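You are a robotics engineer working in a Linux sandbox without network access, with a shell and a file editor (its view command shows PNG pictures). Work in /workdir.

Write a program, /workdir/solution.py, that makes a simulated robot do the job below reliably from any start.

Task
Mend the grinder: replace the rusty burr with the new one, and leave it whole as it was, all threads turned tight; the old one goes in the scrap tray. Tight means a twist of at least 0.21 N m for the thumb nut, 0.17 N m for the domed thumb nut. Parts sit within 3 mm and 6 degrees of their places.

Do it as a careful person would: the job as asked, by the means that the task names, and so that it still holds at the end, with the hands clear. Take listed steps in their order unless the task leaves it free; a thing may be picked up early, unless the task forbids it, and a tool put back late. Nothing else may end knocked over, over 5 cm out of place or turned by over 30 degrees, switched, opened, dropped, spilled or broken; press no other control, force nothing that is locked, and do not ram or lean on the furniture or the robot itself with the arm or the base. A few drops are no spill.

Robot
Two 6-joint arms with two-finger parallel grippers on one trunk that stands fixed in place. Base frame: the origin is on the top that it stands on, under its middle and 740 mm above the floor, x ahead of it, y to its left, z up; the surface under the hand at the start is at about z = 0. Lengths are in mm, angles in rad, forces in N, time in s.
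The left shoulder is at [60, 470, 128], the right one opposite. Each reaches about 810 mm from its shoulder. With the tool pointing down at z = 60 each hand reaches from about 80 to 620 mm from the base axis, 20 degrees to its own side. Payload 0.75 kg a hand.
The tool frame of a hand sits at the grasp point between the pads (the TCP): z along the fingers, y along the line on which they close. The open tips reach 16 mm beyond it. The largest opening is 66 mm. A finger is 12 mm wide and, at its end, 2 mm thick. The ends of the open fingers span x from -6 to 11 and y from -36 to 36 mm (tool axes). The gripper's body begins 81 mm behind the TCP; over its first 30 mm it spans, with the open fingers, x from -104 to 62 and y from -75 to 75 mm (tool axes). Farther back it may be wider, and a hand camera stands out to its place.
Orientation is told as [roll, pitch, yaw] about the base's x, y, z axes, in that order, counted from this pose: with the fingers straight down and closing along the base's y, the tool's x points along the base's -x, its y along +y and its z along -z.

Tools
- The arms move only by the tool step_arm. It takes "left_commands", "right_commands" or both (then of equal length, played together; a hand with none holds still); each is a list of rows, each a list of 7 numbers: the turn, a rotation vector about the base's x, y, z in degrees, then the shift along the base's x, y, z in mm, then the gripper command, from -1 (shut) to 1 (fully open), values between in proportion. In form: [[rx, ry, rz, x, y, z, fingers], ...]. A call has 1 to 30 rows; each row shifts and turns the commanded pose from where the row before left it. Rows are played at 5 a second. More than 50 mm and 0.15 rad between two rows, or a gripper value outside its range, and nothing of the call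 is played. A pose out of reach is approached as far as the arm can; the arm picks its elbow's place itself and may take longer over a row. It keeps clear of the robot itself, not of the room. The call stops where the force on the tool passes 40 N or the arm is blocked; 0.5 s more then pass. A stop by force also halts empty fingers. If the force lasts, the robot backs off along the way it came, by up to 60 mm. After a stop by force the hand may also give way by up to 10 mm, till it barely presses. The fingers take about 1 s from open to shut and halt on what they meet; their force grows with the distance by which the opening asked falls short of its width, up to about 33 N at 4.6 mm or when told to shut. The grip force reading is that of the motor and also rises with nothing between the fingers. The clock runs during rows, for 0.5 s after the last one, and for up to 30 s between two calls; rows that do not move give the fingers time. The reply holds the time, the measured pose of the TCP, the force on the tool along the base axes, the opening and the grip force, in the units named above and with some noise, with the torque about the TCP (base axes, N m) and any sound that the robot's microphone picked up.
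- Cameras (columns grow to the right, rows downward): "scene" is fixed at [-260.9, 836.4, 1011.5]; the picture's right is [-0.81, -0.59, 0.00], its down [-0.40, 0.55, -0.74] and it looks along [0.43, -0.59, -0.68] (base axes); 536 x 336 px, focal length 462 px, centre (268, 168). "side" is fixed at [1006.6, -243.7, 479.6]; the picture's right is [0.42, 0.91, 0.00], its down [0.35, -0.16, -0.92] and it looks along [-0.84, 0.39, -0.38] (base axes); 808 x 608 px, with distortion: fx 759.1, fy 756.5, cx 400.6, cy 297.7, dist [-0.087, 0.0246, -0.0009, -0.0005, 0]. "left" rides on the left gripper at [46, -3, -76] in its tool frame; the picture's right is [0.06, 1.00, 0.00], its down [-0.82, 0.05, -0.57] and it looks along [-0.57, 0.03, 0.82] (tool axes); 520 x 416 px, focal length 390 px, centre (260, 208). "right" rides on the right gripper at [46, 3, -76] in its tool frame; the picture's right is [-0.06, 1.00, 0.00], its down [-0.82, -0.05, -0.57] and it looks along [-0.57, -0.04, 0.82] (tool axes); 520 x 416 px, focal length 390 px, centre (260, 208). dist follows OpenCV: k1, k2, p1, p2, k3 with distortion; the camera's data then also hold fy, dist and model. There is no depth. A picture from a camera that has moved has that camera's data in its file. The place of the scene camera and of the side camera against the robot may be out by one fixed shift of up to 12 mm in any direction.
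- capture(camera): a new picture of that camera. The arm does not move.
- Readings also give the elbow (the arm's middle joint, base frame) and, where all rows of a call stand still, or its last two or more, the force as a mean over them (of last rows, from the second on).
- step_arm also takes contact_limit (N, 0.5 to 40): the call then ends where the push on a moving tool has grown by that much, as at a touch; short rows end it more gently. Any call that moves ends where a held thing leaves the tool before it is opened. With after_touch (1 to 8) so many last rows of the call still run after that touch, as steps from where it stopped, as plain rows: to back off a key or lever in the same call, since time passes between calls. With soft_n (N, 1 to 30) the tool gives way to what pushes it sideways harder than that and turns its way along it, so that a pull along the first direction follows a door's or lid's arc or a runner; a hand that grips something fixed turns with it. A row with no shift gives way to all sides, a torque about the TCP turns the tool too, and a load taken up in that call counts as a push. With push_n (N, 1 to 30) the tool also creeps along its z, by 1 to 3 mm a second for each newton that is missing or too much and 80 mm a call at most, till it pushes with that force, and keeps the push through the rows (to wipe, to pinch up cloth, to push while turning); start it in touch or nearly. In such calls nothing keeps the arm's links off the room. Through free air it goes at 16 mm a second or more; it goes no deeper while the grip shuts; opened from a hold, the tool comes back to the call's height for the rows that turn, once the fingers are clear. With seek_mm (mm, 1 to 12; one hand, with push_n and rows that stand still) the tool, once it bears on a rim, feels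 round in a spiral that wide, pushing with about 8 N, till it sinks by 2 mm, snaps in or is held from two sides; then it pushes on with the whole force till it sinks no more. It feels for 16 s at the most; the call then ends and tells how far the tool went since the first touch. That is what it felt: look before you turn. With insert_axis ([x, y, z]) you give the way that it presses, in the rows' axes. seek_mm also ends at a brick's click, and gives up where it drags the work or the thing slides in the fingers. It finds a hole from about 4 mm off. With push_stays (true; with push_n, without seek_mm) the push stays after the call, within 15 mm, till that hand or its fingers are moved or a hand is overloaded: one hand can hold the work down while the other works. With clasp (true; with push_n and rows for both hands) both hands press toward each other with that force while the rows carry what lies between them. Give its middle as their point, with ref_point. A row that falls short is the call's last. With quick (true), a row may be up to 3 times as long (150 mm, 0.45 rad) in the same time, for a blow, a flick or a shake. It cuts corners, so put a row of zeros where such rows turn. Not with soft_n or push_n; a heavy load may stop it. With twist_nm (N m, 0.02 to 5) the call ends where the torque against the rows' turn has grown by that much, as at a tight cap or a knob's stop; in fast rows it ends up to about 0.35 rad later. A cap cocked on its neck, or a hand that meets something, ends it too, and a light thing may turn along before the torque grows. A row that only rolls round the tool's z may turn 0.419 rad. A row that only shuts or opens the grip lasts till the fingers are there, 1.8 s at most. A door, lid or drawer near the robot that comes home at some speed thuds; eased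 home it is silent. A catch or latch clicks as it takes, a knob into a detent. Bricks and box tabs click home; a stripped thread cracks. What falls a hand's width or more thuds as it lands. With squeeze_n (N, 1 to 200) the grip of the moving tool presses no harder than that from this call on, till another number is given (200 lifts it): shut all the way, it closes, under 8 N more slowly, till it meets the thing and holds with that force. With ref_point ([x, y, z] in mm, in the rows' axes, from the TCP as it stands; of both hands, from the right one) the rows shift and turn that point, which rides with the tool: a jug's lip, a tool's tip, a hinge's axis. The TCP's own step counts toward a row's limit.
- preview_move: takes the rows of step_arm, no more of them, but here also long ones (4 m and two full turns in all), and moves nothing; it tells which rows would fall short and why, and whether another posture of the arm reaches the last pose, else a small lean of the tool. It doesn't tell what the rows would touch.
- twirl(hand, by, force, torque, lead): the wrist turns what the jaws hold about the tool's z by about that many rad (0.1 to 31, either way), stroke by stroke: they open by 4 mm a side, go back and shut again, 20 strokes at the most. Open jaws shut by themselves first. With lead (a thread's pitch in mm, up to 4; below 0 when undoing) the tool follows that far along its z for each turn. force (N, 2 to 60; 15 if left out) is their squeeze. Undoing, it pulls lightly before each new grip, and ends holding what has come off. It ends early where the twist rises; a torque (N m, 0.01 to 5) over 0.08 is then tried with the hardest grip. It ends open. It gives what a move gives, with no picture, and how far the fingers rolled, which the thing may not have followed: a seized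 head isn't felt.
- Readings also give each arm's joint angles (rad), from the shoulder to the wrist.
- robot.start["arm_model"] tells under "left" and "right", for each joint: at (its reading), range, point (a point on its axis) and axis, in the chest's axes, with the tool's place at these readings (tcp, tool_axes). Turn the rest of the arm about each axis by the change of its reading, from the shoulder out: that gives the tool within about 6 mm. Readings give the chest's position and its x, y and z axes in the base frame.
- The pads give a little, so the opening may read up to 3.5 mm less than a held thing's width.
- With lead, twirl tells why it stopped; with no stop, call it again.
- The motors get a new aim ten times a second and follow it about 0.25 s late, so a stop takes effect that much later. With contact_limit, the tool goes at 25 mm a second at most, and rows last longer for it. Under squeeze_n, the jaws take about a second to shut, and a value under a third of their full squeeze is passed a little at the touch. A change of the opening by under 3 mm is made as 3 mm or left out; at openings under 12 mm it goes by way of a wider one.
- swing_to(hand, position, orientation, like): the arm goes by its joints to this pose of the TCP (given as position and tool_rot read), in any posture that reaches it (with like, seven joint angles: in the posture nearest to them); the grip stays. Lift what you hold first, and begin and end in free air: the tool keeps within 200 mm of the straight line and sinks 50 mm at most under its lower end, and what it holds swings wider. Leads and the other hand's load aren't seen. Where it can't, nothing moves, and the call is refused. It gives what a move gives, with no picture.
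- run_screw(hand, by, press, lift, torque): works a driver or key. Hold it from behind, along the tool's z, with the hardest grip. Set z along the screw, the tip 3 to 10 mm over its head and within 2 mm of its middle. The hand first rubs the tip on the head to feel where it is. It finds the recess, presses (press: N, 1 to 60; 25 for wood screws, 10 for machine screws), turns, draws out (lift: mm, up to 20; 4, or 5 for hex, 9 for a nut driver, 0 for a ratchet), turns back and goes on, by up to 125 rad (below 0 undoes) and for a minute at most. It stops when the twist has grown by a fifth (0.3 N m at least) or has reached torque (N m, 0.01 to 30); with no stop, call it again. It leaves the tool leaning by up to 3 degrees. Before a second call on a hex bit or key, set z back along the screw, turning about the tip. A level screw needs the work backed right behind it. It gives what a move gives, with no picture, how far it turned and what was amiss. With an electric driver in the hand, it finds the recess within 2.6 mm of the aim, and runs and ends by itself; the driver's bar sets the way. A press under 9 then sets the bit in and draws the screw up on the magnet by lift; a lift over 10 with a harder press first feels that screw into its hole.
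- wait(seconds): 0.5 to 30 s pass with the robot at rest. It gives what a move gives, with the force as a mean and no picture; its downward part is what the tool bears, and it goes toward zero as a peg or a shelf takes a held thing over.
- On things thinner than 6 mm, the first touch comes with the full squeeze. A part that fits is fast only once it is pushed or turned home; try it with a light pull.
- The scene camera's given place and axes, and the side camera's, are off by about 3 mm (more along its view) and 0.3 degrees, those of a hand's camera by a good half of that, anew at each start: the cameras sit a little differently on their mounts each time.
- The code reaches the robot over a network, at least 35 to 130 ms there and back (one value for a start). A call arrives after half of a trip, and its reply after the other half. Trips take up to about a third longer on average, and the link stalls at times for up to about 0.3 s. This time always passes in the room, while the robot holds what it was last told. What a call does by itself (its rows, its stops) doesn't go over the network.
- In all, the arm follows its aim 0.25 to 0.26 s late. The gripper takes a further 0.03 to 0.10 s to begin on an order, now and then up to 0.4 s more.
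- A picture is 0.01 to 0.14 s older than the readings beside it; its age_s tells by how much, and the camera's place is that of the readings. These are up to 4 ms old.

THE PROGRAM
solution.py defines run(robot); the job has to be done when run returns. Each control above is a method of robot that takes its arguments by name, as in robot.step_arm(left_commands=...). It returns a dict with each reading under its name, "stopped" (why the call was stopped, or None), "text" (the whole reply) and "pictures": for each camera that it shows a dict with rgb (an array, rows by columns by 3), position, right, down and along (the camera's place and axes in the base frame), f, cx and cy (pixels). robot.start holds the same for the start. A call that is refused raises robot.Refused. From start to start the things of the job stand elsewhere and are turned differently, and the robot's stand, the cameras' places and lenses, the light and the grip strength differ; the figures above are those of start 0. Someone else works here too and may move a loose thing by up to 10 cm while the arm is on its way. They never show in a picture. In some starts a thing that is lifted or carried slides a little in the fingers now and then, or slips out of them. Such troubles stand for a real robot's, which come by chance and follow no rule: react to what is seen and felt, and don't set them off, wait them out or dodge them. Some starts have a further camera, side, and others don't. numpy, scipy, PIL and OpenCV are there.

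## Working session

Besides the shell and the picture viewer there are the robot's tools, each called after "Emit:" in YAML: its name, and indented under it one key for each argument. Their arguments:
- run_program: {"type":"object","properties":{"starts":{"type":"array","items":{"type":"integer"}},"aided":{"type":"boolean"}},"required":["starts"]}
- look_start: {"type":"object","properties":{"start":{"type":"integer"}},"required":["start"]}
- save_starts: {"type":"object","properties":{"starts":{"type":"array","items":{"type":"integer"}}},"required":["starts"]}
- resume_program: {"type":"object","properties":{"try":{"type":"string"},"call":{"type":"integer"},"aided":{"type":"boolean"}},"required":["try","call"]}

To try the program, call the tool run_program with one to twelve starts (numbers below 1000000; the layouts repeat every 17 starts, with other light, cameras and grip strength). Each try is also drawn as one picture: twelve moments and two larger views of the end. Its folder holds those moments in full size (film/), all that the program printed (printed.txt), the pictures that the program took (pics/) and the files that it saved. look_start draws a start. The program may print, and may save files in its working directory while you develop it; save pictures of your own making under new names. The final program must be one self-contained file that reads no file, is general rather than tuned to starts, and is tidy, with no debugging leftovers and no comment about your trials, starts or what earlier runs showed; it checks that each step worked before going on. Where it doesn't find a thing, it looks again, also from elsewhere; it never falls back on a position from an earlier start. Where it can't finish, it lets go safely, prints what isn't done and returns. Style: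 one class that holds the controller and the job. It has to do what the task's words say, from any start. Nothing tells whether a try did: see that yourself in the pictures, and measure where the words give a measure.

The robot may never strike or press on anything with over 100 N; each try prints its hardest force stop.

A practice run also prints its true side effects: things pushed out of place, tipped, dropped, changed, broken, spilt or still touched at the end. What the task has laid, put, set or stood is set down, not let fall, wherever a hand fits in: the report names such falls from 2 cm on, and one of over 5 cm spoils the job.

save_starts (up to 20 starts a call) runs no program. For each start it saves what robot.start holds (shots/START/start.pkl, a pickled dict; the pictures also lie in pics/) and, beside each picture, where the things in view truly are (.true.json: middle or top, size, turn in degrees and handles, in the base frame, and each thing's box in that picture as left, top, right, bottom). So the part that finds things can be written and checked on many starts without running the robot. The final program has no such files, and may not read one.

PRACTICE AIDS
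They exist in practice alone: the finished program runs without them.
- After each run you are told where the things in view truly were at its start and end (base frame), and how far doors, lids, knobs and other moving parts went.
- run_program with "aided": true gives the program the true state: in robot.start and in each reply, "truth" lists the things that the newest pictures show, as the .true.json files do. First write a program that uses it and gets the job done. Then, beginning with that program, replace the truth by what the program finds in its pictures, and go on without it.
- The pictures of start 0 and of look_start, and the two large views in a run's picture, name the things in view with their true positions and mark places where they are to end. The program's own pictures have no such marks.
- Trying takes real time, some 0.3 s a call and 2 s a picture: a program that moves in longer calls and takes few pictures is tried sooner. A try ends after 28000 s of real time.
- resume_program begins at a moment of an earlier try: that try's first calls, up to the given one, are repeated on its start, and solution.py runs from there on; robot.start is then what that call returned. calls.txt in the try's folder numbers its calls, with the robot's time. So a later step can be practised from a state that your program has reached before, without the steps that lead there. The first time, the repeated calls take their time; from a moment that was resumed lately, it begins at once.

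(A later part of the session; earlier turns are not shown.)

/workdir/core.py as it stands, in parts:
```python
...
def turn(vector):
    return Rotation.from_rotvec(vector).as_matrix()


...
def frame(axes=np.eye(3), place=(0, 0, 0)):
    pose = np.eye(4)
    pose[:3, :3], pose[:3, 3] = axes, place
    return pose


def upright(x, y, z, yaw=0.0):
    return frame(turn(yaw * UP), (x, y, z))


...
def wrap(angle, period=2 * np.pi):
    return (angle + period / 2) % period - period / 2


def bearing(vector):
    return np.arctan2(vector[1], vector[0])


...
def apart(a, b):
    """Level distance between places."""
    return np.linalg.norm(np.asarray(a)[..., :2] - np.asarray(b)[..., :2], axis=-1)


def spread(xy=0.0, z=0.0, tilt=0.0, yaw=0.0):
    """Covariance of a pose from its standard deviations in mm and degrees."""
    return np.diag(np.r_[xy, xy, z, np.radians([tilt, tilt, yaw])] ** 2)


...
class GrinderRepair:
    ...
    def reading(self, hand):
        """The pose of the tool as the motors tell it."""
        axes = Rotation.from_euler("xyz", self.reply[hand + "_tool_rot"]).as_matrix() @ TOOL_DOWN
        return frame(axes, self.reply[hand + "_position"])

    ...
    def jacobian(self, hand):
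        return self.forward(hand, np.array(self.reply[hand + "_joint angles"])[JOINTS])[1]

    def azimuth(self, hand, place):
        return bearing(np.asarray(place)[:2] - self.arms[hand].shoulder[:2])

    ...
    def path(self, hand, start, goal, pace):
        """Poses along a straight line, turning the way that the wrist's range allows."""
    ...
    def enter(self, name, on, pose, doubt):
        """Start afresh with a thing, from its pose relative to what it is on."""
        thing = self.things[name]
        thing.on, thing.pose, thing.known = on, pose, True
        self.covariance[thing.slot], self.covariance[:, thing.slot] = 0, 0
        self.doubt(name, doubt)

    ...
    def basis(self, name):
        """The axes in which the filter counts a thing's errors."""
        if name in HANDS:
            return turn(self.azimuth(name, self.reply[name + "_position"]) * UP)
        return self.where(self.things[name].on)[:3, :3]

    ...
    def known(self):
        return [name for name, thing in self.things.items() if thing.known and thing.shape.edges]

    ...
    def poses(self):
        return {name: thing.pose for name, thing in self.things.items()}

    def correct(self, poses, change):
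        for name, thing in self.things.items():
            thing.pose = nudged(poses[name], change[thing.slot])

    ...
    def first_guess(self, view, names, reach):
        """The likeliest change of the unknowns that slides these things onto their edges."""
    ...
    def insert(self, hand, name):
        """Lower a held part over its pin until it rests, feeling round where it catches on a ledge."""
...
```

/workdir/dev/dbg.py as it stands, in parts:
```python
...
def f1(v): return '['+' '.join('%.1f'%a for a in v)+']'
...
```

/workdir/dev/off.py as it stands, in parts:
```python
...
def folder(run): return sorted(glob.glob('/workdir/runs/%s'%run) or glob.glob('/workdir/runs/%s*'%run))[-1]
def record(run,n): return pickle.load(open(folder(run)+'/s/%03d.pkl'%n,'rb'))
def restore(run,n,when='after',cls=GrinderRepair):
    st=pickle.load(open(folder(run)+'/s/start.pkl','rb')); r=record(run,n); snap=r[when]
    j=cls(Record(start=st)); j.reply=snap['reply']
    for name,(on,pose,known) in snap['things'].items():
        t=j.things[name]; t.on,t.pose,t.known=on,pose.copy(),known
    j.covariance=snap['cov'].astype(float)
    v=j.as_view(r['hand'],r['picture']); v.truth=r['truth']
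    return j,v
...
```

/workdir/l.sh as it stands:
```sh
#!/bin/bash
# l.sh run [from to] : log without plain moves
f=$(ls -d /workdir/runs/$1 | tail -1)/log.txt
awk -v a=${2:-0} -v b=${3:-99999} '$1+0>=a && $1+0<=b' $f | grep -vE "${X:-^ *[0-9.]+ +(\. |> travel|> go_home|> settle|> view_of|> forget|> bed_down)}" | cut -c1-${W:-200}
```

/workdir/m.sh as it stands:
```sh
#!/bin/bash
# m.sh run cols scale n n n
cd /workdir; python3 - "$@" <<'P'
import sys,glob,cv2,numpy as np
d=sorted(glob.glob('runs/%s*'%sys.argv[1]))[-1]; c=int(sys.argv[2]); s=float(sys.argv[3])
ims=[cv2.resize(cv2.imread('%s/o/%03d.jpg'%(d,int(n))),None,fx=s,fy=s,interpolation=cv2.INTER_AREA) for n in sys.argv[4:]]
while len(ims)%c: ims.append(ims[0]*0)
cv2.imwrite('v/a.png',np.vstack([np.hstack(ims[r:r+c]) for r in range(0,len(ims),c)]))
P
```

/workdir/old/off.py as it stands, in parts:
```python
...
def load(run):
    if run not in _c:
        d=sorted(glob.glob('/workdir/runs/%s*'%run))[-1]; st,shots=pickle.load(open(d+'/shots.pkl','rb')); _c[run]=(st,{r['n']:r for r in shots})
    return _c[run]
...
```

```bash
cd /workdir; grep "====" runs/011_start13/log.txt | cut -c1-90; X='> travel|> go_home|> forget|> bed_down' W=170 ./l.sh 011_start0 0 999 | awk '/step 1 /{p=1} p{print} /SETBACK/{exit}' | sed -E 's/ +/ /g' | cut -c1-150
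```

```text
   0.0 ==== step 0 call 0 wall 0 cpu 0: find the things
  81.5 ==== step 1 call 38 wall 104 cpu 18: take off the domed nut
 207.4 ==== step 2 call 116 wall 358 cpu 23: take off the crank
 307.3 ==== step 3 call 168 wall 493 cpu 36: take off the second nut
 561.1 ==== step 4 call 355 wall 998 cpu 40: take off the first nut
 729.9 ==== step 5 call 463 wall 1385 cpu 44: take off the hopper
 772.7 ==== step 6 call 501 wall 1453 cpu 47: take off the ring
 815.3 ==== step 7 call 538 wall 1519 cpu 49: put the rusty burr in the tray
 967.7 ==== step 8 call 661 wall 1776 cpu 58: put on the new burr
1079.4 ==== step 9 call 770 wall 2004 cpu 63: put on the ring
1556.7 ==== step 10 call 1218 wall 3597 cpu 129: put on the hopper
1741.4 ==== step 11 call 1406 wall 3984 cpu 138: put on the first nut
 100.7 ==== step 1 call 41 wall 119 cpu 20: take off the domed nut
 100.7 > unscrew(domed nut)
 100.7 > stroke_range(right, domed nut)
 100.7 < stroke_range = (-2.75,2.75)
 100.7 > approach(right, domed nut, _, 25)
 104.4 . r15 [318.6 -20.2 230.0] y-97 l3 F[-9.3 -18.3 -10.3] T-0.02 w34.1 
 104.4 > settle(right, [318.4 -17.4 218.5], 1.88, 5.20)
 104.4 #21 r arm[1.5 -14.6 -1.4][0.9 0.1 -5.0] board:114/0.51 tray:51/0.65 body:73/0.75 hopper:165/0.90 second_nut:75/0.80 crank:129/0.76 domed_nut:63
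 105.9 . r3 [316.7 -16.1 218.3] y-98 l0 F[-10.1 -19.5 -10.0] T0.04 w34.1 
 107.0 . r2 [317.4 -16.4 218.7] y-97 l0 F[-7.0 -14.9 -9.5] T0.05 w34.1 
 107.0 > settle(right, [319.7 -17.3 200.5], 1.16, 2.95)
 107.0 #22 r arm[1.9 -15.7 -1.5][0.7 0.1 -5.2] board:124/0.45 tray:43/0.66 body:80/0.86 hopper:172/0.85 second_nut:77/0.83 crank:124/0.80 domed_nut:66
 108.7 . r4 [319.4 -16.5 198.2] y-97 l0 F[10.2 20.2 7.6] T-0.03 w34.1 
 108.7 > settle(right, [320.0 -17.4 186.5], 0.60, 1.20)
 108.7 #23 r arm[2.0 -15.7 -1.3][0.7 0.1 -5.4] board:126/0.48 tray:42/0.77 body:96/0.91 ring:1/0.01 hopper:153/0.82 second_nut:78/0.81 crank:93/0.86 d
 110.3 . r3 [319.4 -18.3 187.6] y-98 l0 F[10.1 20.0 6.8] T-0.06 w34.1 
 111.3 . r2 [320.7 -16.0 187.6] y-98 l1 F[1.5 2.3 2.5] T-0.07 w34.1 
 112.3 . r2 [321.2 -16.3 187.3] y-98 l1 F[0.3 2.7 3.2] T-0.01 w34.1 
 113.3 . r2 [320.5 -17.6 186.3] y-97 l0 F[-2.0 -3.0 -1.0] T-0.05 w34.1 
 113.3 > settle(right, [320.2 -17.5 186.5], 1.00, 1.50)
 113.3 #24 r arm[2.0 -16.3 -1.2][0.7 0.1 -5.5] board:127/0.49 tray:43/0.69 body:100/0.91 ring:3/0.07 hopper:145/0.82 second_nut:78/0.88 crank:84/0.84 
 114.7 . r1 [320.3 -18.7 186.4] y-97 l0 F[2.8 6.7 3.1] T-0.02 w34.1 
 115.8 . r1 [320.1 -18.3 186.4] y-97 l0 F[-1.6 -1.4 1.5] T0.04 w24.2 {'squeeze_n': 200.0} 
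 119.5 . r15 [319.3 -18.0 187.0] y-144 l1 F[5.1 10.6 8.1] T-0.06 w24.2 
 123.3 . r15 [321.4 -19.0 183.3] y-97 l1 F[5.9 9.9 3.7] T-0.03 w34.1 
 123.3 > settle(right, [320.3 -17.6 186.6], 0.70, 1.20)
 123.3 #25 r arm[1.9 -16.4 -1.2][0.7 0.1 -5.6] board:125/0.51 tray:37/0.77 body:95/0.90 ring:2/0.05 hopper:135/0.85 second_nut:78/0.87 crank:84/0.83 d
 124.7 . r2 [321.1 -18.2 184.6] y-98 l0 F[-6.0 -11.4 -7.9] T0.03 w34.1 
 125.7 . r2 [319.4 -17.6 186.2] y-98 l0 F[-6.1 -11.1 -5.3] T-0.02 w34.1 
 126.7 . r2 [320.0 -16.7 187.3] y-97 l0 F[-5.6 -10.3 -4.0] T-0.02 w34.1 
 127.7 . r2 [320.7 -15.9 184.4] y-97 l0 F[5.9 11.6 6.2] T0.03 w34.1 
 128.8 . r2 [321.5 -16.7 184.3] y-98 l0 F[-1.2 -4.7 -3.1] T0.01 w34.1 
 129.8 . r2 [320.9 -17.7 186.2] y-97 l0 F[-3.0 -4.8 -2.6] T-0.01 w34.1 
 130.6 . r1 [320.0 -18.3 188.7] y-97 l0 F[-7.2 -10.9 -7.8] T0.00 w34.1 
 131.8 . r1 [319.9 -17.8 188.5] y-97 l0 F[8.0 16.3 10.3] T-0.01 w23.9 {'squeeze_n': 200.0} 
 135.4 . r15 [319.6 -17.7 189.4] y-144 l0 F[-7.2 -13.0 -6.2] T-0.03 w23.9 
 139.3 . r15 [321.0 -18.4 189.5] y-96 l0 F[2.1 4.6 1.7] T0.01 w34.1 
 139.3 #26 r arm[1.8 -16.8 -1.0][0.8 0.1 -5.6] board:124/0.52 tray:44/0.69 body:93/0.88 ring:1/0.04 hopper:136/0.85 second_nut:76/0.85 crank:94/0.44 d
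 141.0 . r1 [320.3 -17.6 189.5] y-97 l0 F[-7.0 -12.0 -6.2] T0.01 w24.4 {'squeeze_n': 18.0} 
 144.6 . r15 [320.4 -17.6 190.5] y-144 l0 F[-3.6 -6.3 0.6] T-0.01 w24.4 
 148.4 . r15 [321.4 -19.4 187.3] y-96 l0 F[-4.7 -11.0 -8.0] T0.00 w34.6 
 148.4 > settle(right, [320.4 -18.1 188.8], 0.70, 1.20)
 148.4 #27 r arm[1.6 -16.8 -0.9][0.8 0.1 -5.6] board:123/0.53 tray:41/0.73 body:92/0.88 ring:1/0.03 hopper:129/0.88 second_nut:73/0.86 crank:95/0.46 d
 149.8 . r2 [320.4 -17.8 188.3] y-98 l0 F[-8.1 -15.0 -6.5] T0.01 w34.6 
 150.6 . r1 [320.3 -18.7 189.7] y-98 l0 F[-5.6 -13.4 -8.2] T0.05 w34.6 
 152.1 . r1 [320.2 -18.0 189.7] y-98 l0 F[-5.3 -11.5 -3.6] T0.05 w24.4 {'squeeze_n': 18.0} 
 155.7 . r15 [320.1 -17.9 190.5] y-145 l0 F[-3.6 -7.8 -0.3] T-0.05 w24.4 
 159.5 . r15 [321.4 -19.1 186.8] y-96 l0 F[1.3 2.2 -0.4] T0.01 w34.6 
 159.5 > settle(right, [320.3 -18.4 189.6], 0.70, 1.20)
 159.5 #28 r arm[1.4 -16.8 -0.9][0.8 0.0 -5.6] board:125/0.53 tray:37/0.81 body:95/0.88 ring:1/0.03 hopper:125/0.87 second_nut:71/0.83 crank:98/0.45 d
 160.9 . r2 [320.2 -18.2 187.5] y-98 l0 F[-3.6 -7.3 -3.8] T0.01 w34.6 
 161.9 . r2 [320.0 -17.9 187.6] y-98 l0 F[-4.0 -8.6 -3.9] T-0.05 w34.6 
 162.9 . r2 [320.0 -18.4 188.6] y-97 l0 F[-8.6 -16.6 -8.2] T-0.01 w34.6 
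 163.8 . r1 [320.2 -18.0 189.8] y-97 l0 F[2.8 3.5 0.1] T0.00 w34.6 
 165.0 . r1 [320.0 -17.8 189.3] y-97 l0 F[-3.3 -3.8 -2.0] T0.00 w24.4 {'squeeze_n': 18.0} 
 168.6 . r15 [320.5 -17.8 190.2] y-145 l1 F[8.0 16.0 8.8] T-0.02 w24.4 
 172.5 . r15 [321.7 -18.5 183.4] y-96 l1 F[-1.4 -2.3 -5.8] T0.04 w34.3 
 172.5 > settle(right, [320.4 -18.6 190.4], 0.70, 1.20)
 172.5 #29 r arm[1.2 -16.9 -0.9][0.8 0.0 -5.7] board:125/0.52 tray:36/0.80 body:101/0.88 ring:4/0.19 hopper:120/0.83 second_nut:64/0.86 crank:90/0.43 
 173.9 . r2 [320.7 -18.1 191.6] y-97 l0 F[-1.7 -1.8 -6.3] T-0.01 w34.3 
 174.7 . r1 [320.8 -17.5 192.4] y-97 l0 F[7.5 14.4 6.0] T0.00 w34.3 
 176.1 . r1 [320.2 -17.2 192.2] y-97 l0 F[-9.0 -15.0 -10.3] T0.04 w24.2 {'squeeze_n': 18.0} 
 179.8 . r15 [320.6 -17.6 193.0] y-145 l0 F[-6.6 -9.1 -6.3] T-0.03 w24.2 
 183.6 . r15 [321.6 -19.2 186.4] y-96 l1 F[-1.9 -3.7 -5.7] T-0.03 w34.3 
 183.6 > settle(right, [320.4 -18.9 191.4], 0.70, 1.20)
 183.6 #30 r arm[1.1 -17.1 -0.9][0.8 -0.0 -5.7] board:123/0.53 tray:37/0.78 body:99/0.89 ring:3/0.14 hopper:118/0.85 second_nut:63/0.84 crank:96/0.49 
 184.9 . r2 [320.2 -18.2 190.9] y-98 l0 F[-0.7 -1.6 -6.5] T-0.03 w34.3 
 185.8 . r1 [320.2 -17.8 191.2] y-98 l0 F[0.7 3.3 0.8] T0.00 w34.3 
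 187.3 . r1 [320.1 -18.4 191.4] y-98 l0 F[-3.7 -7.7 -3.7] T-0.03 w24.2 {'squeeze_n': 18.0} 
 190.9 . r15 [320.5 -18.9 192.3] y-145 l0 F[3.9 8.2 2.6] T-0.02 w24.2 
 192.2 . r1 [320.2 -18.7 192.4] y-145 l0 F[-1.3 -2.0 -0.4] T-0.01 w24.4 {'squeeze_n': 7.0} 
 194.4 . r8 [320.4 -18.3 208.6] y-145 l0 F[-9.4 -19.5 -9.9] T-0.04 w24.4 
 195.7 . r1 [320.8 -18.4 208.2] y-145 l1 F[0.4 -0.3 1.5] T0.00 w24.2 {'squeeze_n': 200.0} 
 195.7 < unscrew = right
 195.7 > set_down(right, domed nut, _)
 195.7 #31 r arm[1.4 -17.4 -2.0][0.9 -0.1 -5.6] board:63/0.00 tray:25/0.23 body:93/0.81 ring:1/0.02 hopper:158/0.84 first_nut:16/0.76 second_nut:11/0.
 208.1 . r50 [189.0 -152.8 64.0] y39 l1 F[0.9 2.2 4.0] T0.05 w23.9 
 208.1 > settle(right, [189.8 -152.0 41.1], 2, 2)
 208.1 #32 r arm[2.2 -12.8 -4.9][1.2 0.0 -5.3] board:23/0.00 body:49/0.92 domed_nut:65/0.75 ERR body[17.8 -7.1 -0.0] y-2.3; domed nut[14.1 -2.9 -2.6] 
 209.8 . r4 [189.8 -151.6 40.2] y39 l2 F[-2.5 -4.7 0.3] T0.07 w23.9 
 209.8 > sink(right, _, -8)
 211.2 . r4 [189.1 -151.5 37.5] y39 l2 F[-1.3 -2.8 2.2] T-0.02 w23.9 
 212.6 . r4 [189.3 -153.0 32.6] y39 l2 F[-1.0 0.8 3.4] T0.02 w23.9 
 214.0 . r4 [189.4 -151.8 30.8] y39 l2 F[-1.2 -1.7 11.2] T-0.01 w23.9 
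 214.0 < sink = False
 214.0 > let_go(right, domed nut, None)
 214.8 . r1 [189.5 -151.7 30.8] y39 l2 F[2.1 1.8 0.2] T-0.04 w23.9 
 215.9 . r1 [189.1 -150.9 30.8] y39 l2 F[1.9 5.4 1.3] T0.03 w33.8 
 217.3 . r4 [188.9 -152.3 41.6] y39 l2 F[-0.1 -2.0 -8.1] T0.00 w33.8 
 217.3 > follow(_, domed nut)
 217.3 match domed nut n=1 reach 4 0.2s: -0.00[189.7 -152.2 22.4]
 217.3 match domed nut n=1 reach 64 0.0s: 0.17[205.8 -148.7 22.4]
 217.3 #33 r arm[2.3 -16.2 -5.6][1.3 -0.2 -5.0] board:18/0.01 body:50/0.92 domed_nut:79/0.14 ERR body[19.6 -7.9 -0.0] y-2.0
 217.3 !! SETBACK the domed nut isn't where it was
```

```bash
cd /workdir && W=210 ./l.sh 011_start0 0 100 | sed -E 's/ +/ /g' | grep -E "#|board|search" | cut -c1-220 | head -32; ./m.sh 011_start0 3 0.7 4 7 8 9 18 32
```

```text
 0.0 #1 l arm[0.0 0.0 0.0][0.0 0.0 0.0] left_fingers:172/0.98
 0.0 #2 r arm[0.0 0.0 0.0][0.0 0.0 0.0] right_fingers:166/0.98
 0.0 > search(body, (330,0))
 7.4 #3 l arm[0.0 0.0 0.0][0.0 0.0 0.0] 
 25.3 #4 r arm[-0.3 -0.8 -1.5][0.5 -0.5 -0.4] body:164/0.79 ring:12/0.63 hopper:161/0.77 first_nut:57/0.79 second_nut:63/0.84 crank:96/0.83 domed_nut:44/0.80 ERR body[1.8 -0.2 -0.0] y2.8
 30.6 #5 r arm[1.2 0.4 -1.3][0.8 -0.3 -1.7] body:151/0.86 ring:12/0.63 hopper:153/0.80 first_nut:55/0.83 second_nut:51/0.86 crank:106/0.52 domed_nut:44/0.83 ERR body[1.7 -0.2 -0.0] y1.5
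 37.4 < search = True
 37.4 > find_board()
 37.4 #6 r arm[0.2 0.7 -1.0][1.0 -0.2 -2.0] body:173/0.76 ring:15/0.65 hopper:172/0.65 first_nut:51/0.82 second_nut:64/0.83 crank:92/0.67 domed_nut:45/0.84 ERR body[1.7 -0.1 -0.0] y1.2
 43.6 match board n=216 reach 36 0.3s: 0.68[308.1 56.4 12.0] 0.63[301.7 56.4 12.0] 0.60[302.3 57.7 12.0]
 43.6 match board n=20 reach 8 0.0s: 0.70[305.1 57.1 12.0] 0.69[304.2 57.2 12.0] 0.69[303.7 57.5 12.0]
 43.6 #7 l arm[0.2 -0.8 -0.3][0.5 0.0 -0.3] board:81/0.95
 46.7 match board n=216 reach 36 0.3s: 0.74[297.4 54.9 12.0] 0.68[293.0 57.6 12.0] 0.62[311.1 59.3 12.0]
 46.7 match board n=20 reach 8 0.0s: 0.75[298.5 56.9 12.0] 0.75[300.6 55.5 12.0] 0.74[305.7 54.8 12.0]
 46.7 > search(new burr, [252.3 288.9 12.0])
 46.7 #8 l arm[-1.1 -0.7 1.7][0.6 -0.2 -0.7] board:93/0.96
 49.2 #9 l arm[-7.1 -8.1 -1.4][0.7 -0.8 -0.9] board:165/0.98 body:52/0.52 hopper:16/0.02 first_nut:43/0.09 ERR body[6.0 -1.7 -0.0] y-0.3
 51.9 #10 l arm[-5.5 -8.8 -1.3][0.8 -0.9 -1.0] board:83/0.95 body:4/0.00 new_burr:106/0.71 ERR new burr[-11.8 -4.2 1.6] t4/0
 55.3 #11 l arm[-6.3 -9.4 -0.9][0.9 -0.9 -1.1] board:113/0.97 new_burr:105/0.72 ERR new burr[-12.0 -4.7 1.2] t3/0
 62.2 < search = True
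 62.2 > search(peg, [252.3 288.9 12.0])
 62.2 #12 l arm[-6.3 -9.8 -1.5][1.0 -0.9 -0.8] board:63/0.94 body:14/0.31 new_burr:107/0.69 ERR body[6.3 -2.3 -0.0] y-0.4; new burr[-12.7 -4.4 -0.0] t0/0
 65.0 #13 l arm[-8.4 -10.6 -2.1][1.2 -1.1 -0.6] board:162/0.98 body:47/0.45 new_burr:66/0.66 hopper:10/0.00 first_nut:34/0.11 ERR body[6.6 -2.2 -0.0] y-0.7; new burr[-12.2 -4.4 -0.0] t0/0
 67.7 #14 l arm[-11.4 -13.9 -1.4][1.0 -0.8 -0.6] board:49/0.92 body:28/0.67 peg:26/0.69 ERR body[-18.3 -8.0 -0.0] y-3.6
 70.9 #15 l arm[-9.7 -15.6 -2.5][1.2 -1.0 -0.6] board:98/0.96 peg:26/0.64 new_burr:33/0.56 ERR new burr[-12.2 -4.4 0.0] t0/0
 77.8 < search = True
 77.8 > search(tray, [287.6 -173.6 12.0])
 77.8 #16 l arm[-9.6 -16.0 -1.7][1.2 -0.8 -0.6] board:69/0.95 peg:26/0.76 body:38/0.43 ERR body[-18.6 -10.2 -0.0] y-3.9
 85.3 #17 r arm[-1.8 -6.6 3.2][0.8 0.2 -4.2] board:101/0.08 body:151/0.66 ring:21/0.55 hopper:112/0.77 first_nut:23/0.82 second_nut:55/0.86 crank:72/0.72 domed_nut:11/0.69 ERR body[12.1 -7.4 -0.0] y-0.4
 89.4 #18 r arm[0.3 -11.3 0.8][0.8 0.3 -4.9] board:111/0.02 body:43/0.90 tray:129/0.88 ERR body[13.8 -7.9 -0.0] y-0.8; tray[8.9 -11.6 -0.4] y-1.0 t0/0
 92.7 #19 r arm[0.9 -10.8 1.6][0.8 0.5 -4.7] board:101/0.00 tray:146/0.77 body:153/0.69 ring:17/0.60 hopper:39/0.41 second_nut:60/0.84 ERR body[13.3 -7.4 -0.0] y-0.8; tray[8.7 -11.8 -0.4] y-1.1 t0/0
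 99.6 < search = True
```

View /workdir/v/a.png

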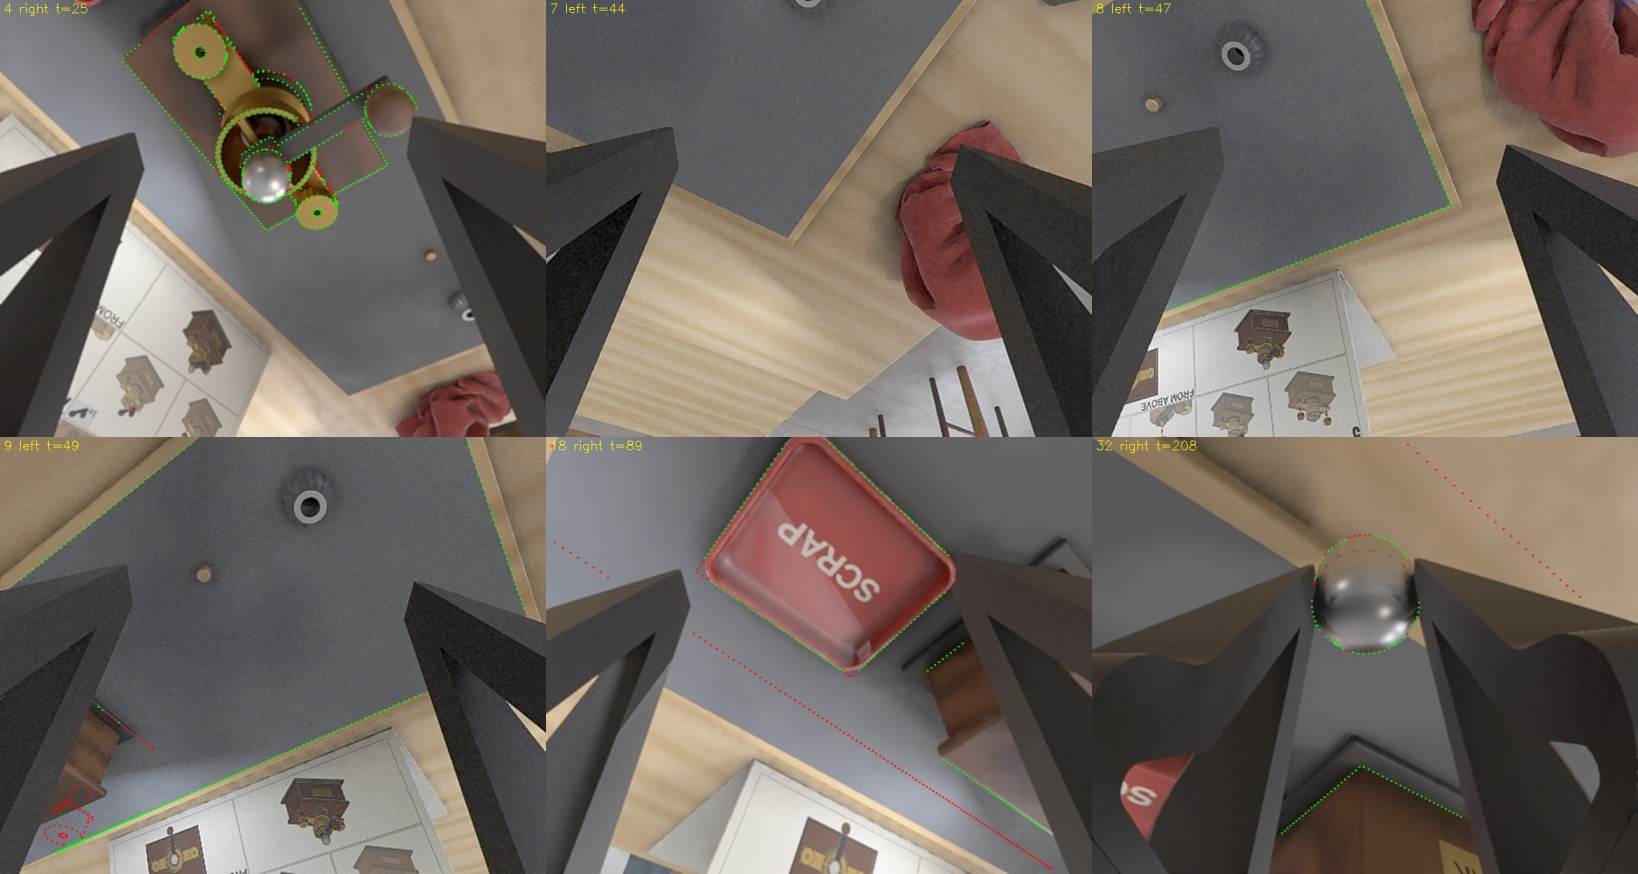

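```bash
cd /workdir && cat > dev/armerr.py <<'E'
import sys; sys.path.insert(0,'/workdir/dev')
from off import *
def truth_scene(j,T):
    tr={t['name']:t for t in T}; g=tr['spice grinder body']; t=tr['scrap tray']; b=tr['grey work board']; n=tr['new burr']
    nuts=[np.array(x['centre']) for x in T if x['name']=='thumb nut']; y=np.radians(g['yaw']); y+=0.5*wrap(bearing(nuts[0]-nuts[1])-y,np.pi)
    for k in j.known(): j.things[k].known=False
    j.enter('body',None,upright(*g['centre'][:2],90,y),spread(.3,0,0,.25))
    y=bearing(np.array(t['centre'])-b['centre'])
    j.enter('board',None,upright(*b['centre'][:2],12,y),spread(.3,0,0,.15)); j.enter('tray',None,upright(*t['centre'][:2],12,y),spread(.3,0,0,.2))
    if n['tilt']<2: j.enter('new burr',None,upright(*n['centre'][:2],12),spread(.3))
    for k in ('rusty burr',*ABOVE_THE_BURR): j.enter(k,'body',PARTS[k].seat,spread(.2,.1,0,.2))
out={}
for run in sys.argv[1:]:
    T={}
    N=min(len(glob.glob(folder(run)+'/o/*')),int(os.environ.get('N',70)))
    for n in range(3,N+1):
        for t in record(run,n)['truth'] or (): T.setdefault((t['name'],t['name']=='thumb nut' and t['centre'][1]>[x for x in pickle.load(open(folder(run)+'/s/start.pkl','rb'))['truth'] if 'body' in x['name']][0]['centre'][1]),t)
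    T=list(T.values()); rows=[]
    for n in range(3,N+1):
        j,v=restore(run,n,'before'); truth_scene(j,T); h=v.hand; best=None
        for yaw,pitch in product((-4,0,4),(-3,0,3)):
            P=j.poses(); C=j.covariance.copy()
            j.enter(h,None,frame(turn(np.radians((0,pitch,yaw)))),spread(10,6,3,3)); j.fit(v,j.known(),j.first_guess(v,j.known(),56),widest=8)
            hits=np.concatenate(list(v.hits.values()) or [np.zeros(1)]); s=j.things[h].slot
            if best is None or hits.sum()>best[0]: best=(hits.sum(),hits.mean(),gap(frame(),j.things[h].pose),j.covariance[s,s].copy())
            j.correct(P,np.zeros(len(C))); j.covariance=C; v.hits={}
        if best[1]>.68 and best[0]>120:
            A=np.kron(np.eye(2),j.basis(h)); rows.append(dict(n=n,h=h,e=best[2],C=best[3],J=A.T@j.jacobian(h),reach=apart(j.reading(h)[:3,3],j.arms[h].shoulder),pose=j.reading(h),az=j.azimuth(h,j.reading(h)[:3,3])))
    pickle.dump(rows,open('/tmp/arm_%s.pkl'%run,'wb'))
E
(N=30 python3 dev/armerr.py 010_start{0,1,2,4,5,6} & N=30 python3 dev/armerr.py 010_start{9,10,11,13,14,15}; wait); cat > /tmp/b.py <<'E'
import sys; sys.path.insert(0,'/workdir/dev')
from off import *
K=np.r_[1,1,1,[57.3]*3]; R={0:[],1:[],2:[]}; Q=[]
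for f in sorted(glob.glob('/tmp/arm_*.pkl')):
    rows=pickle.load(open(f,'rb'))
    for h in HANDS:
        r=[x for x in rows if x['h']==h and np.sqrt(x['C'].diagonal()[:3].max())<3]
        if len(r)<4: continue
        e=np.array([x['e'] for x in r]); W=[np.linalg.inv(x['C']+spread(1,1,.2,.2)) for x in r]
        res=[]
        for m,Js in enumerate(([np.eye(6)]*len(r),[x['J'] for x in r],[np.c_[x['J'],np.eye(6)] for x in r])):
            P=[np.zeros(6)+1e-6,1/np.radians([2]*6)**2,np.r_[1/np.radians([2]*6)**2,1/spread(2,2,.3,.3).diagonal()]][m]
            q=np.linalg.solve(sum(J.T@w@J for J,w in zip(Js,W))+np.diag(P),sum(J.T@w@a for J,w,a in zip(Js,W,e))); d=e-np.array([J@q for J in Js]); R[m].append(d); res.append(np.linalg.norm(d[:,:3],axis=1).mean())
            if m==2: Q.append(q[:6])
        print(f[9:-4],h[0],len(r),'reach %.0f-%.0f'%(min(x['reach'] for x in r),max(x['reach'] for x in r)),f1(np.median(e,0)*K),'res',f1(res),'dq',f1(np.degrees(Q[-1])))
for m in R: print(m,np.vstack(R[m]).std(0)*K)
print(np.degrees(np.mean(Q,0)),np.degrees(np.std(Q,0)))
E
python3 /tmp/b.py
```

```text
010_start0 l 6 reach 237-506 [0.5 -1.5 0.8 0.7 -0.4 3.6] res [1.3 1.7 1.3] dq [0.3 0.2 -0.5 -0.7 -0.0 3.5]
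010_start0 r 9 reach 240-488 [-0.3 3.5 0.1 0.8 -0.2 -2.7] res [1.0 1.1 0.8] dq [-0.2 0.2 -0.3 1.0 0.0 2.9]
010_start1 l 9 reach 221-516 [-2.5 -1.6 1.7 -3.0 -0.6 -1.8] res [2.5 2.4 1.8] dq [-1.1 -0.3 0.0 3.3 -0.1 -1.5]
010_start1 r 9 reach 241-470 [-0.2 -1.6 -0.6 -1.4 1.0 -1.0] res [2.0 1.8 1.7] dq [0.6 0.2 -0.2 -1.6 0.7 0.8]
010_start10 l 9 reach 318-544 [-1.5 -1.6 2.8 -1.4 -0.6 0.4] res [1.4 1.5 1.3] dq [-0.5 -0.1 -0.3 1.5 0.1 0.3]
010_start10 r 13 reach 270-521 [-1.1 1.4 0.8 0.3 -0.0 2.0] res [1.0 1.1 0.9] dq [-0.2 0.1 -0.2 0.6 0.2 -2.1]
010_start11 l 13 reach 194-453 [-2.2 -0.1 0.2 -2.1 0.2 -0.9] res [2.9 1.6 1.4] dq [-0.9 -0.5 0.3 2.3 0.3 -1.2]
010_start11 r 4 reach 361-375 [5.7 3.8 -0.9 -1.8 -1.8 1.6] res [1.5 1.6 1.6] dq [1.4 -0.2 0.4 -1.6 -2.0 -0.2]
010_start13 l 15 reach 235-407 [-0.4 -1.3 1.3 -1.0 -0.5 -0.1] res [2.2 2.0 1.7] dq [-0.5 -0.2 -0.5 0.9 0.3 -0.4]
010_start13 r 5 reach 278-454 [-0.7 -1.6 0.8 1.2 1.3 -1.4] res [1.9 2.1 1.8] dq [-0.8 -0.0 -0.4 1.2 1.4 0.4]
010_start14 l 18 reach 311-521 [-5.8 4.8 2.8 -3.2 1.4 0.9] res [2.0 1.8 1.6] dq [-1.5 0.3 -0.9 3.2 2.1 0.9]
010_start14 r 7 reach 260-518 [2.0 0.3 1.3 -1.3 -0.8 0.7] res [0.8 1.0 0.9] dq [0.5 -0.0 -0.2 -1.2 -0.6 -0.6]
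010_start15 l 10 reach 150-460 [2.0 -2.7 -1.0 0.7 -1.0 -2.9] res [2.1 2.7 2.2] dq [0.3 -0.1 0.2 -0.4 -0.9 -2.7]
010_start15 r 15 reach 317-481 [5.9 5.7 -1.4 -5.2 -1.3 -1.2] res [2.7 2.0 1.4] dq [2.2 0.4 -0.4 -4.9 -1.4 1.2]
010_start2 l 19 reach 195-532 [-1.5 2.8 -0.4 0.8 1.0 -0.5] res [0.9 1.2 0.8] dq [0.1 -0.1 -0.1 -0.8 1.0 -0.5]
010_start4 l 17 reach 194-487 [1.8 4.5 -1.4 4.6 1.2 0.4] res [2.7 2.7 1.1] dq [1.3 0.1 -0.2 -5.3 0.5 1.3]
010_start4 r 4 reach 316-364 [1.2 2.5 1.5 1.6 0.2 4.3] res [1.6 1.5 1.5] dq [-0.4 0.3 -0.6 1.5 0.5 -4.8]
010_start5 l 17 reach 236-516 [-3.0 -1.4 1.8 -3.5 0.1 0.2] res [2.0 1.7 1.4] dq [-1.2 -0.0 -0.2 3.6 0.3 -0.4]
010_start5 r 5 reach 315-459 [2.5 4.2 0.2 -0.0 -1.3 -2.5] res [1.5 1.3 1.2] dq [0.5 -0.4 0.2 0.1 -1.0 2.8]
010_start6 l 18 reach 153-531 [3.2 -3.0 0.5 3.1 -2.7 -2.0] res [3.1 3.7 2.3] dq [1.3 -0.1 -0.0 -3.0 -2.2 -1.6]
010_start9 l 14 reach 161-477 [-1.3 5.4 0.6 2.7 1.6 2.6] res [2.4 2.8 1.3] dq [0.7 -0.3 -0.2 -3.4 1.4 2.6]
010_start9 r 4 reach 317-374 [5.1 2.4 -0.4 -3.7 -1.4 1.0] res [1.9 2.4 2.3] dq [1.9 -0.0 0.1 -3.3 -1.5 1.1]
0 [1.09 1.82 1.26 0.36 0.34 0.75]
1 [1.18 1.41 1.55 0.31 0.34 0.17]
2 [0.98 1.09 1.13 0.31 0.33 0.16]
[ 0.16 -0.03 -0.18 -0.31 -0.05  0.08] [1.   0.24 0.3  2.49 1.08 1.95]
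```

```bash
cd /workdir && for s in 1 2 11 13; do echo "--- $s"; grep -vE "> travel|> go_home|> forget|> bed_down|> settle" runs/011_start$s/log.txt | grep -B5 "SETBACK stopped in" | sed -E 's/ +/ /g; s/#([0-9]+) .*ERR/#\1 ERR/' | grep -v SETBACK | cut -c1-170; done
```

```text
--- 1
 222.1 #31 ERR body[1.8 3.7 -0.0] y1.2; new burr[2.9 3.1 -0.1] t0/0; domed nut[3.6 1.7 1.5] t0/0
 223.4 . l2 [383.5 16.5 190.8] y147 l7 F[-11.4 16.4 -7.7] T0.05 w34.2 
 224.2 . l1 [384.1 15.6 197.7] y147 l8 F[-8.6 13.2 -6.3] T0.05 w34.2 
 225.6 . l1 [384.7 15.6 197.9] y147 l8 F[8.6 -12.6 12.6] T0.00 w23.7 {'squeeze_n': 18.0} 
 229.4 . l15 [383.8 18.6 206.7] y29 l9 F[4.7 -5.3 3.4] T-0.02 w0.0 ['stopped in row 12 (left hand): the held thing left the tool; the commanded pose is now the measured o
--- 2
 199.5 . l1 [341.1 99.4 210.1] y67 l1 F[-4.2 7.4 -3.9] T-0.02 w23.7 {'squeeze_n': 200.0} 
 199.5 < unscrew = left
 199.5 > set_down(left, domed nut, _)
 199.5 #28 ERR body[-2.4 -3.7 0.0] y-0.3; domed nut[-3.0 -4.0 0.2] t1/1
 203.6 . l35 [302.7 49.7 173.5] y3 l1 F[0.2 1.6 2.7] T-0.01 w0.0 ['stopped in row 11 (left hand): the held thing left the tool; the commanded pose is now the measured one
--
 566.1 . l1 [295.4 54.3 143.6] y177 l1 F[-2.7 3.7 -3.6] T0.05 w37.3 
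 567.3 . l1 [294.8 54.3 143.8] y177 l1 F[-3.1 5.3 -2.3] T0.04 w26.2 {'squeeze_n': 18.0} 
 569.3 . l6 [296.9 51.9 144.3] y-86 l2 F[4.6 -7.4 5.0] T-0.06 w25.4 
 570.7 . l1 [297.0 52.1 144.3] y-85 l3 F[6.0 -11.5 2.6] T-0.07 w25.6 {'squeeze_n': 7.0} 
 573.3 . l8 [297.6 54.5 165.5] y-85 l2 F[1.7 -1.2 1.4] T-0.01 w11.4 ['stopped in row 8 (left hand): the held thing left the tool; the commanded pose is now the measured o
--- 11
 450.8 . r6 [259.3 -22.7 143.9] y35 l0 F[1.8 2.8 2.4] T0.00 w36.9 
 452.0 . r1 [259.3 -22.7 143.9] y34 l0 F[1.1 1.9 0.5] T0.03 w27.4 {'squeeze_n': 18.0} 
 453.8 . r6 [258.3 -22.4 144.1] y134 l1 F[-1.7 -1.7 -0.2] T-0.02 w27.4 
 455.1 . r1 [258.3 -22.4 144.1] y135 l1 F[-0.1 0.8 -0.6] T-0.04 w27.7 {'squeeze_n': 7.0} 
 457.4 . r8 [259.5 -20.7 165.3] y135 l1 F[0.1 -0.1 -0.2] T0.03 w7.2 ['stopped in row 6 (right hand): the held thing left the tool; the commanded pose is now the measured 
--- 13
 906.5 . r5 [314.9 -46.1 52.7] y62 l0 F[-0.2 0.9 -7.9] T-0.01 w33.0 
 906.5 < bring = right
 906.5 > set_down(right, rusty burr, _)
 906.5 #110 ERR body[0.9 3.1 -0.0] y-0.6; rusty burr[-0.4 0.5 0.0] t0/0; second nut[-28.9 50.6 -0.6] t1/0
 909.2 . r12 [316.3 -141.8 60.7] y54 l1 F[-2.5 -2.6 -0.3] T-0.02 w0.0 ['stopped in row 6 (right hand): the held thing left the tool; the commanded pose is now the measure
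--
1779.1 > screw_on(left, first nut)
1779.1 > stroke_range(left, first nut)
1779.1 < stroke_range = (-2.75,2.75)
1779.1 #283 ERR body[-0.7 -5.8 -0.0] y0.9; first nut[-0.4 -6.1 2.4] t1/0
1782.4 . l9 [390.3 236.3 154.0] y-139 l12 F[-4.2 3.4 -1.4] T-0.02 w0.0 ['stopped in row 9 (left hand): the held thing left the tool; the commanded pose is now the measure
```

```bash
cd /workdir && ls runs/011_start0 | head -20; sed -n 50,56p runs/011_start0/calls.txt | cut -c1-300; wc -c runs/011_start0/calls.txt; cat dev/fr4.py | head -60
```

```text
calls.txt
ckpt_01_100.7_103.2.pkl
ckpt_02_240.1_126.4.pkl
ckpt_03_288.0_193.3.pkl
ckpt_04_456.7_341.7.pkl
ckpt_05_676.7_-21.2.pkl
core_used.py
film
film.png
log.txt
o
pics
printed.txt
s
solution.py
50 111.3 s step_arm
51 112.3 s step_arm
52 113.3 s step_arm
53 113.5 s capture
54 114.7 s step_arm
55 115.8 s step_arm
56 119.5 s step_arm
8594 runs/011_start0/calls.txt
from fr import *
np.set_printoptions(precision=2,suppress=True,linewidth=220,formatter={'float':lambda x:'%6.2f'%x})
for s in (5,13,2,0):
    tag,qa,qq,q,tau,aim,P=load(s); k=np.char.startswith(tag,'rand'); off=(qa-q)[k].mean(0)
    E=(qa-q-off)*1e3; X=(qa[1:]-q[:-1]-off)*1e3; use=np.isin(tag[1:],['stair','rand0','rand1','rand2'])
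    print('start',s)
    for i in range(6):
        best=None
        for b in np.arange(0.5,28,.5):
            A=np.c_[np.clip(X[:,i],-b,b),X[:,i],np.delete(E[1:],i,1),np.ones(len(X))][use]; y=E[1:,i][use]
            c=np.linalg.lstsq(A,y,rcond=None)[0]; r=(y-A@c).std(); r0=(y-np.clip(X[use,i],-b,b)).std()
            if best is None or r<best[0]: best=(r,b,c,r0)
        print('  j%d band %.1f rms %.2f (plain %.2f) own'%(i,best[1],best[0],best[3]),best[2][:2],'others',np.insert(best[2][2:-1],i,0))
```

```bash
cd /workdir && cat > e.sh <<'E'
#!/bin/bash
# e.sh run from to : moves and errors, compact
X="${X:-> travel|> go_home|> forget|> bed_down|> settle|stroke_range|> view_of}" W=900 /workdir/l.sh "$@" | sed -E 's/ +/ /g; s/ arm\[[^]]*\]\[[^]]*\]//; s/ (board|tray|peg):[0-9]+\/[0-9.]+//g; s/\{.squeeze_n.: ([0-9]+)[.0-9]*\}/sq\1/; s/-0\.0/0/g' | if [ -n "$K" ]; then python3 -c "
import sys,re
k='$K'.split(',')
for l in sys.stdin:
    l=re.sub(r' ([a-z_]+):\d+/[\d.]+',lambda m:m.group(0) if m.group(1) in k else '',l.rstrip())
    if 'ERR' in l:
        a,b=l.split('ERR'); l=a+'E'+';'.join(x for x in b.split(';') if x.split('[')[0].strip().replace(' ','_') in k)
    print(l)"; else cat; fi | cut -c1-${C:-160}
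E
chmod +x e.sh; grep "====" runs/011_start11/log.txt | cut -c1-90 | sed -n 3,6p; K=body,second_nut ./e.sh 011_start11 295 345;  K=body,second_nut ./e.sh 011_start11 345 520 | grep -E "#|SETB|> |sq7"
```

```text
 221.5 ==== step 2 call 110 wall 358 cpu 27: take off the crank
 267.9 ==== step 3 call 151 wall 437 cpu 30: take off the second nut
 527.2 ==== step 4 call 325 wall 986 cpu 35: take off the first nut
 678.1 ==== step 5 call 425 wall 1300 cpu 39: take off the hopper
 295.8 . r6 [259.1 -22.6 137.9] y134 l1 F[-5.1 -10.8 -4.5] T08 w25.1
 298.6 . r6 [259.9 -22.4 136.6] y34 l0 F[2.7 2.4 0.1] T0.00 w37.2
 299.6 . r2 [260.5 -22.8 137.0] y33 l0 F[-2.0 -6.6 -5.4] T01 w37.2
 300.6 . r2 [260.3 -22.9 138.0] y33 l0 F[-2.2 -5.1 -6.3] T02 w37.2
 301.6 . r1 [260.4 -22.5 138.2] y33 l0 F[0.3 1.2 0.0] T01 w37.2
 302.9 . r1 [259.0 -23.0 138.4] y33 l0 F[-0.2 2.4 0.4] T01 w26.2 sq18
 304.9 . r6 [260.6 -23.8 138.9] y133 l1 F[-5.3 -12.2 -4.5] T07 w25.5
 307.7 . r6 [261.6 -22.6 138.5] y35 l0 F[5.7 9.9 3.0] T0.01 w37.2
 308.7 . r2 [261.1 -20.8 137.9] y33 l0 F[6.5 15.2 3.7] T0.04 w37.2
 309.7 . r2 [259.3 -22.5 137.2] y33 l0 F[3.4 7.2 -1.2] T0.01 w37.2
 310.7 . r2 [259.2 -22.7 137.6] y33 l0 F[1.4 2.9 -5.0] T03 w37.2
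 311.7 . r2 [259.4 -21.2 140.3] y33 l0 F[1.3 2.9 -5.1] T0.01 w37.2
 312.6 . r2 [260.2 -21.4 140.0] y33 l0 F[7.3 17.1 2.6] T04 w37.2
 313.6 . r2 [259.1 -23.3 137.5] y33 l0 F[0.1 -0.5 -0.8] T01 w37.2
 314.4 . r1 [259.0 -24.1 137.6] y33 l0 F[0.3 0.4 -1.5] T0.01 w37.2
 315.8 . r1 [258.5 -23.3 137.4] y33 l0 F[3.1 8.7 2.5] T0.00 w26.6 sq18
 317.6 . r6 [261.4 -24.5 138.1] y133 l0 F[-3.8 -9.9 -6.3] T05 w25.5
 320.4 . r6 [260.8 -24.3 135.4] y35 l0 F[6.8 13.9 3.0] T01 w37.2
 321.4 . r2 [260.0 -22.6 139.8] y33 l0 F[-2.4 -6.1 -6.7] T0.03 w37.2
 322.2 . r1 [259.9 -22.4 140.1] y33 l0 F[0.3 0.3 -0.6] T0.04 w37.2
 323.6 . r1 [259.8 -22.4 140.2] y33 l0 F[3.7 7.4 1.4] T0.00 w27.0 sq18
 325.9 . r6 [260.4 -23.7 140.9] y133 l1 F[-5.5 -15.2 -5.5] T09 w25.5
 328.9 . r6 [260.5 -22.7 138.0] y34 l0 F[1.8 3.8 -0.7] T0.02 w37.2
 328.9 #49 r body:152/0.47 second_nut:137/0.88 E body[0.8 -3.8 0] y0.4; second nut[0.6 -4.5 -0.2] t0/0
 330.5 . r1 [259.9 -22.5 138.2] y34 l0 F[2.0 1.7 0.1] T0.02 w26.6 sq18
 332.8 . r6 [260.0 -23.5 138.7] y134 l1 F[-5.9 -14.5 -7.4] T06 w25.5
 335.6 . r6 [259.9 -22.5 138.7] y35 l0 F[2.8 5.8 1.3] T02 w37.2
 337.0 . r1 [260.3 -22.1 137.3] y34 l0 F[1.8 2.4 1.1] T0.03 w27.0 sq18
 339.4 . r6 [259.6 -22.9 137.9] y135 l1 F[-2.7 -7.0 -3.3] T06 w25.5
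 341.8 . r6 [260.8 -22.2 137.7] y34 l0 F[2.8 5.0 -0.5] T01 w37.2
 342.8 . r2 [260.5 -21.9 138.0] y33 l0 F[7.9 16.9 2.4] T0.03 w37.2
 343.7 . r2 [258.7 -22.0 140.2] y33 l0 F[6.3 12.7 -0.6] T03 w37.2
 344.7 . r2 [258.3 -22.7 140.4] y33 l0 F[-4.2 -7.6 -3.1] T03 w37.2
 374.4 #50 r body:151/0.49 second_nut:139/0.90 E body[0.6 -3.8 0] y0.3; second nut[0.5 -3.6 0.1] t0/0
 412.3 #51 r body:151/0.47 second_nut:134/0.90 E body[0.6 -4.0 0] y0.3; second nut[1.4 -3.8 0.2] t0/0
 445.5 #52 r body:155/0.48 second_nut:136/0.88 E body[0.5 -4.1 0] y0.2; second nut[1.3 -3.9 -0.5] t0/0
 455.1 . r1 [258.3 -22.4 144.1] y135 l1 F[-0.1 0.8 -0.6] T04 w27.7 sq7
 457.4 !! SETBACK stopped in row 6 (right hand): the held thing left the tool; the commanded pose is now the measured one
 457.4 > recover()
 457.4 > put_away(right)
 457.4 > lower_away(right)
 457.4 > back_off(right)
 462.6 > unscrew(second nut)
 462.6 > approach(right, second nut, _, 25)
 472.3 #53 r body:81/0.74 second_nut:93/0.87 E body[1.8 -4.5 0] y0.4; second nut[1.7 -4.3 0.0] t0/0
 475.3 #54 r body:65/0.63 second_nut:110/0.84 E body[1.7 -4.6 0] y0.3; second nut[1.6 -4.3 -0.1] t0/0
 477.7 #55 r body:75/0.65 second_nut:121/0.79 E body[1.7 -4.6 0] y0.3; second nut[1.6 -4.3 -0.1] t0/0
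 484.1 #56 r body:82/0.65 second_nut:134/0.81 E body[1.6 -4.6 0] y0.2; second nut[1.4 -4.3 -0.2] t0/0
 491.3 #57 r body:82/0.69 second_nut:127/0.75 E body[1.4 -4.6 0] y0.3; second nut[1.4 -4.3 0.3] t0/0
 502.8 . r1 [259.3 -23.9 145.9] y119 l2 F[7.1 9.9 7.6] T02 w25.5 sq7
 506.3 > set_down(right, second nut, _)
 506.3 #58 r body:132/0.61 second_nut:84/0.80 E body[1.9 -4.4 0] y-0.1; second nut[0.3 -2.8 -1.8] t3/1
 510.8 #59 r body:11/0.56 second_nut:81/0.81 E body[1.8 -4.3 0] y-0.1; second nut[2.2 0.4 -4.3] t4/2
 512.8 > sink(right, _, -8)
```

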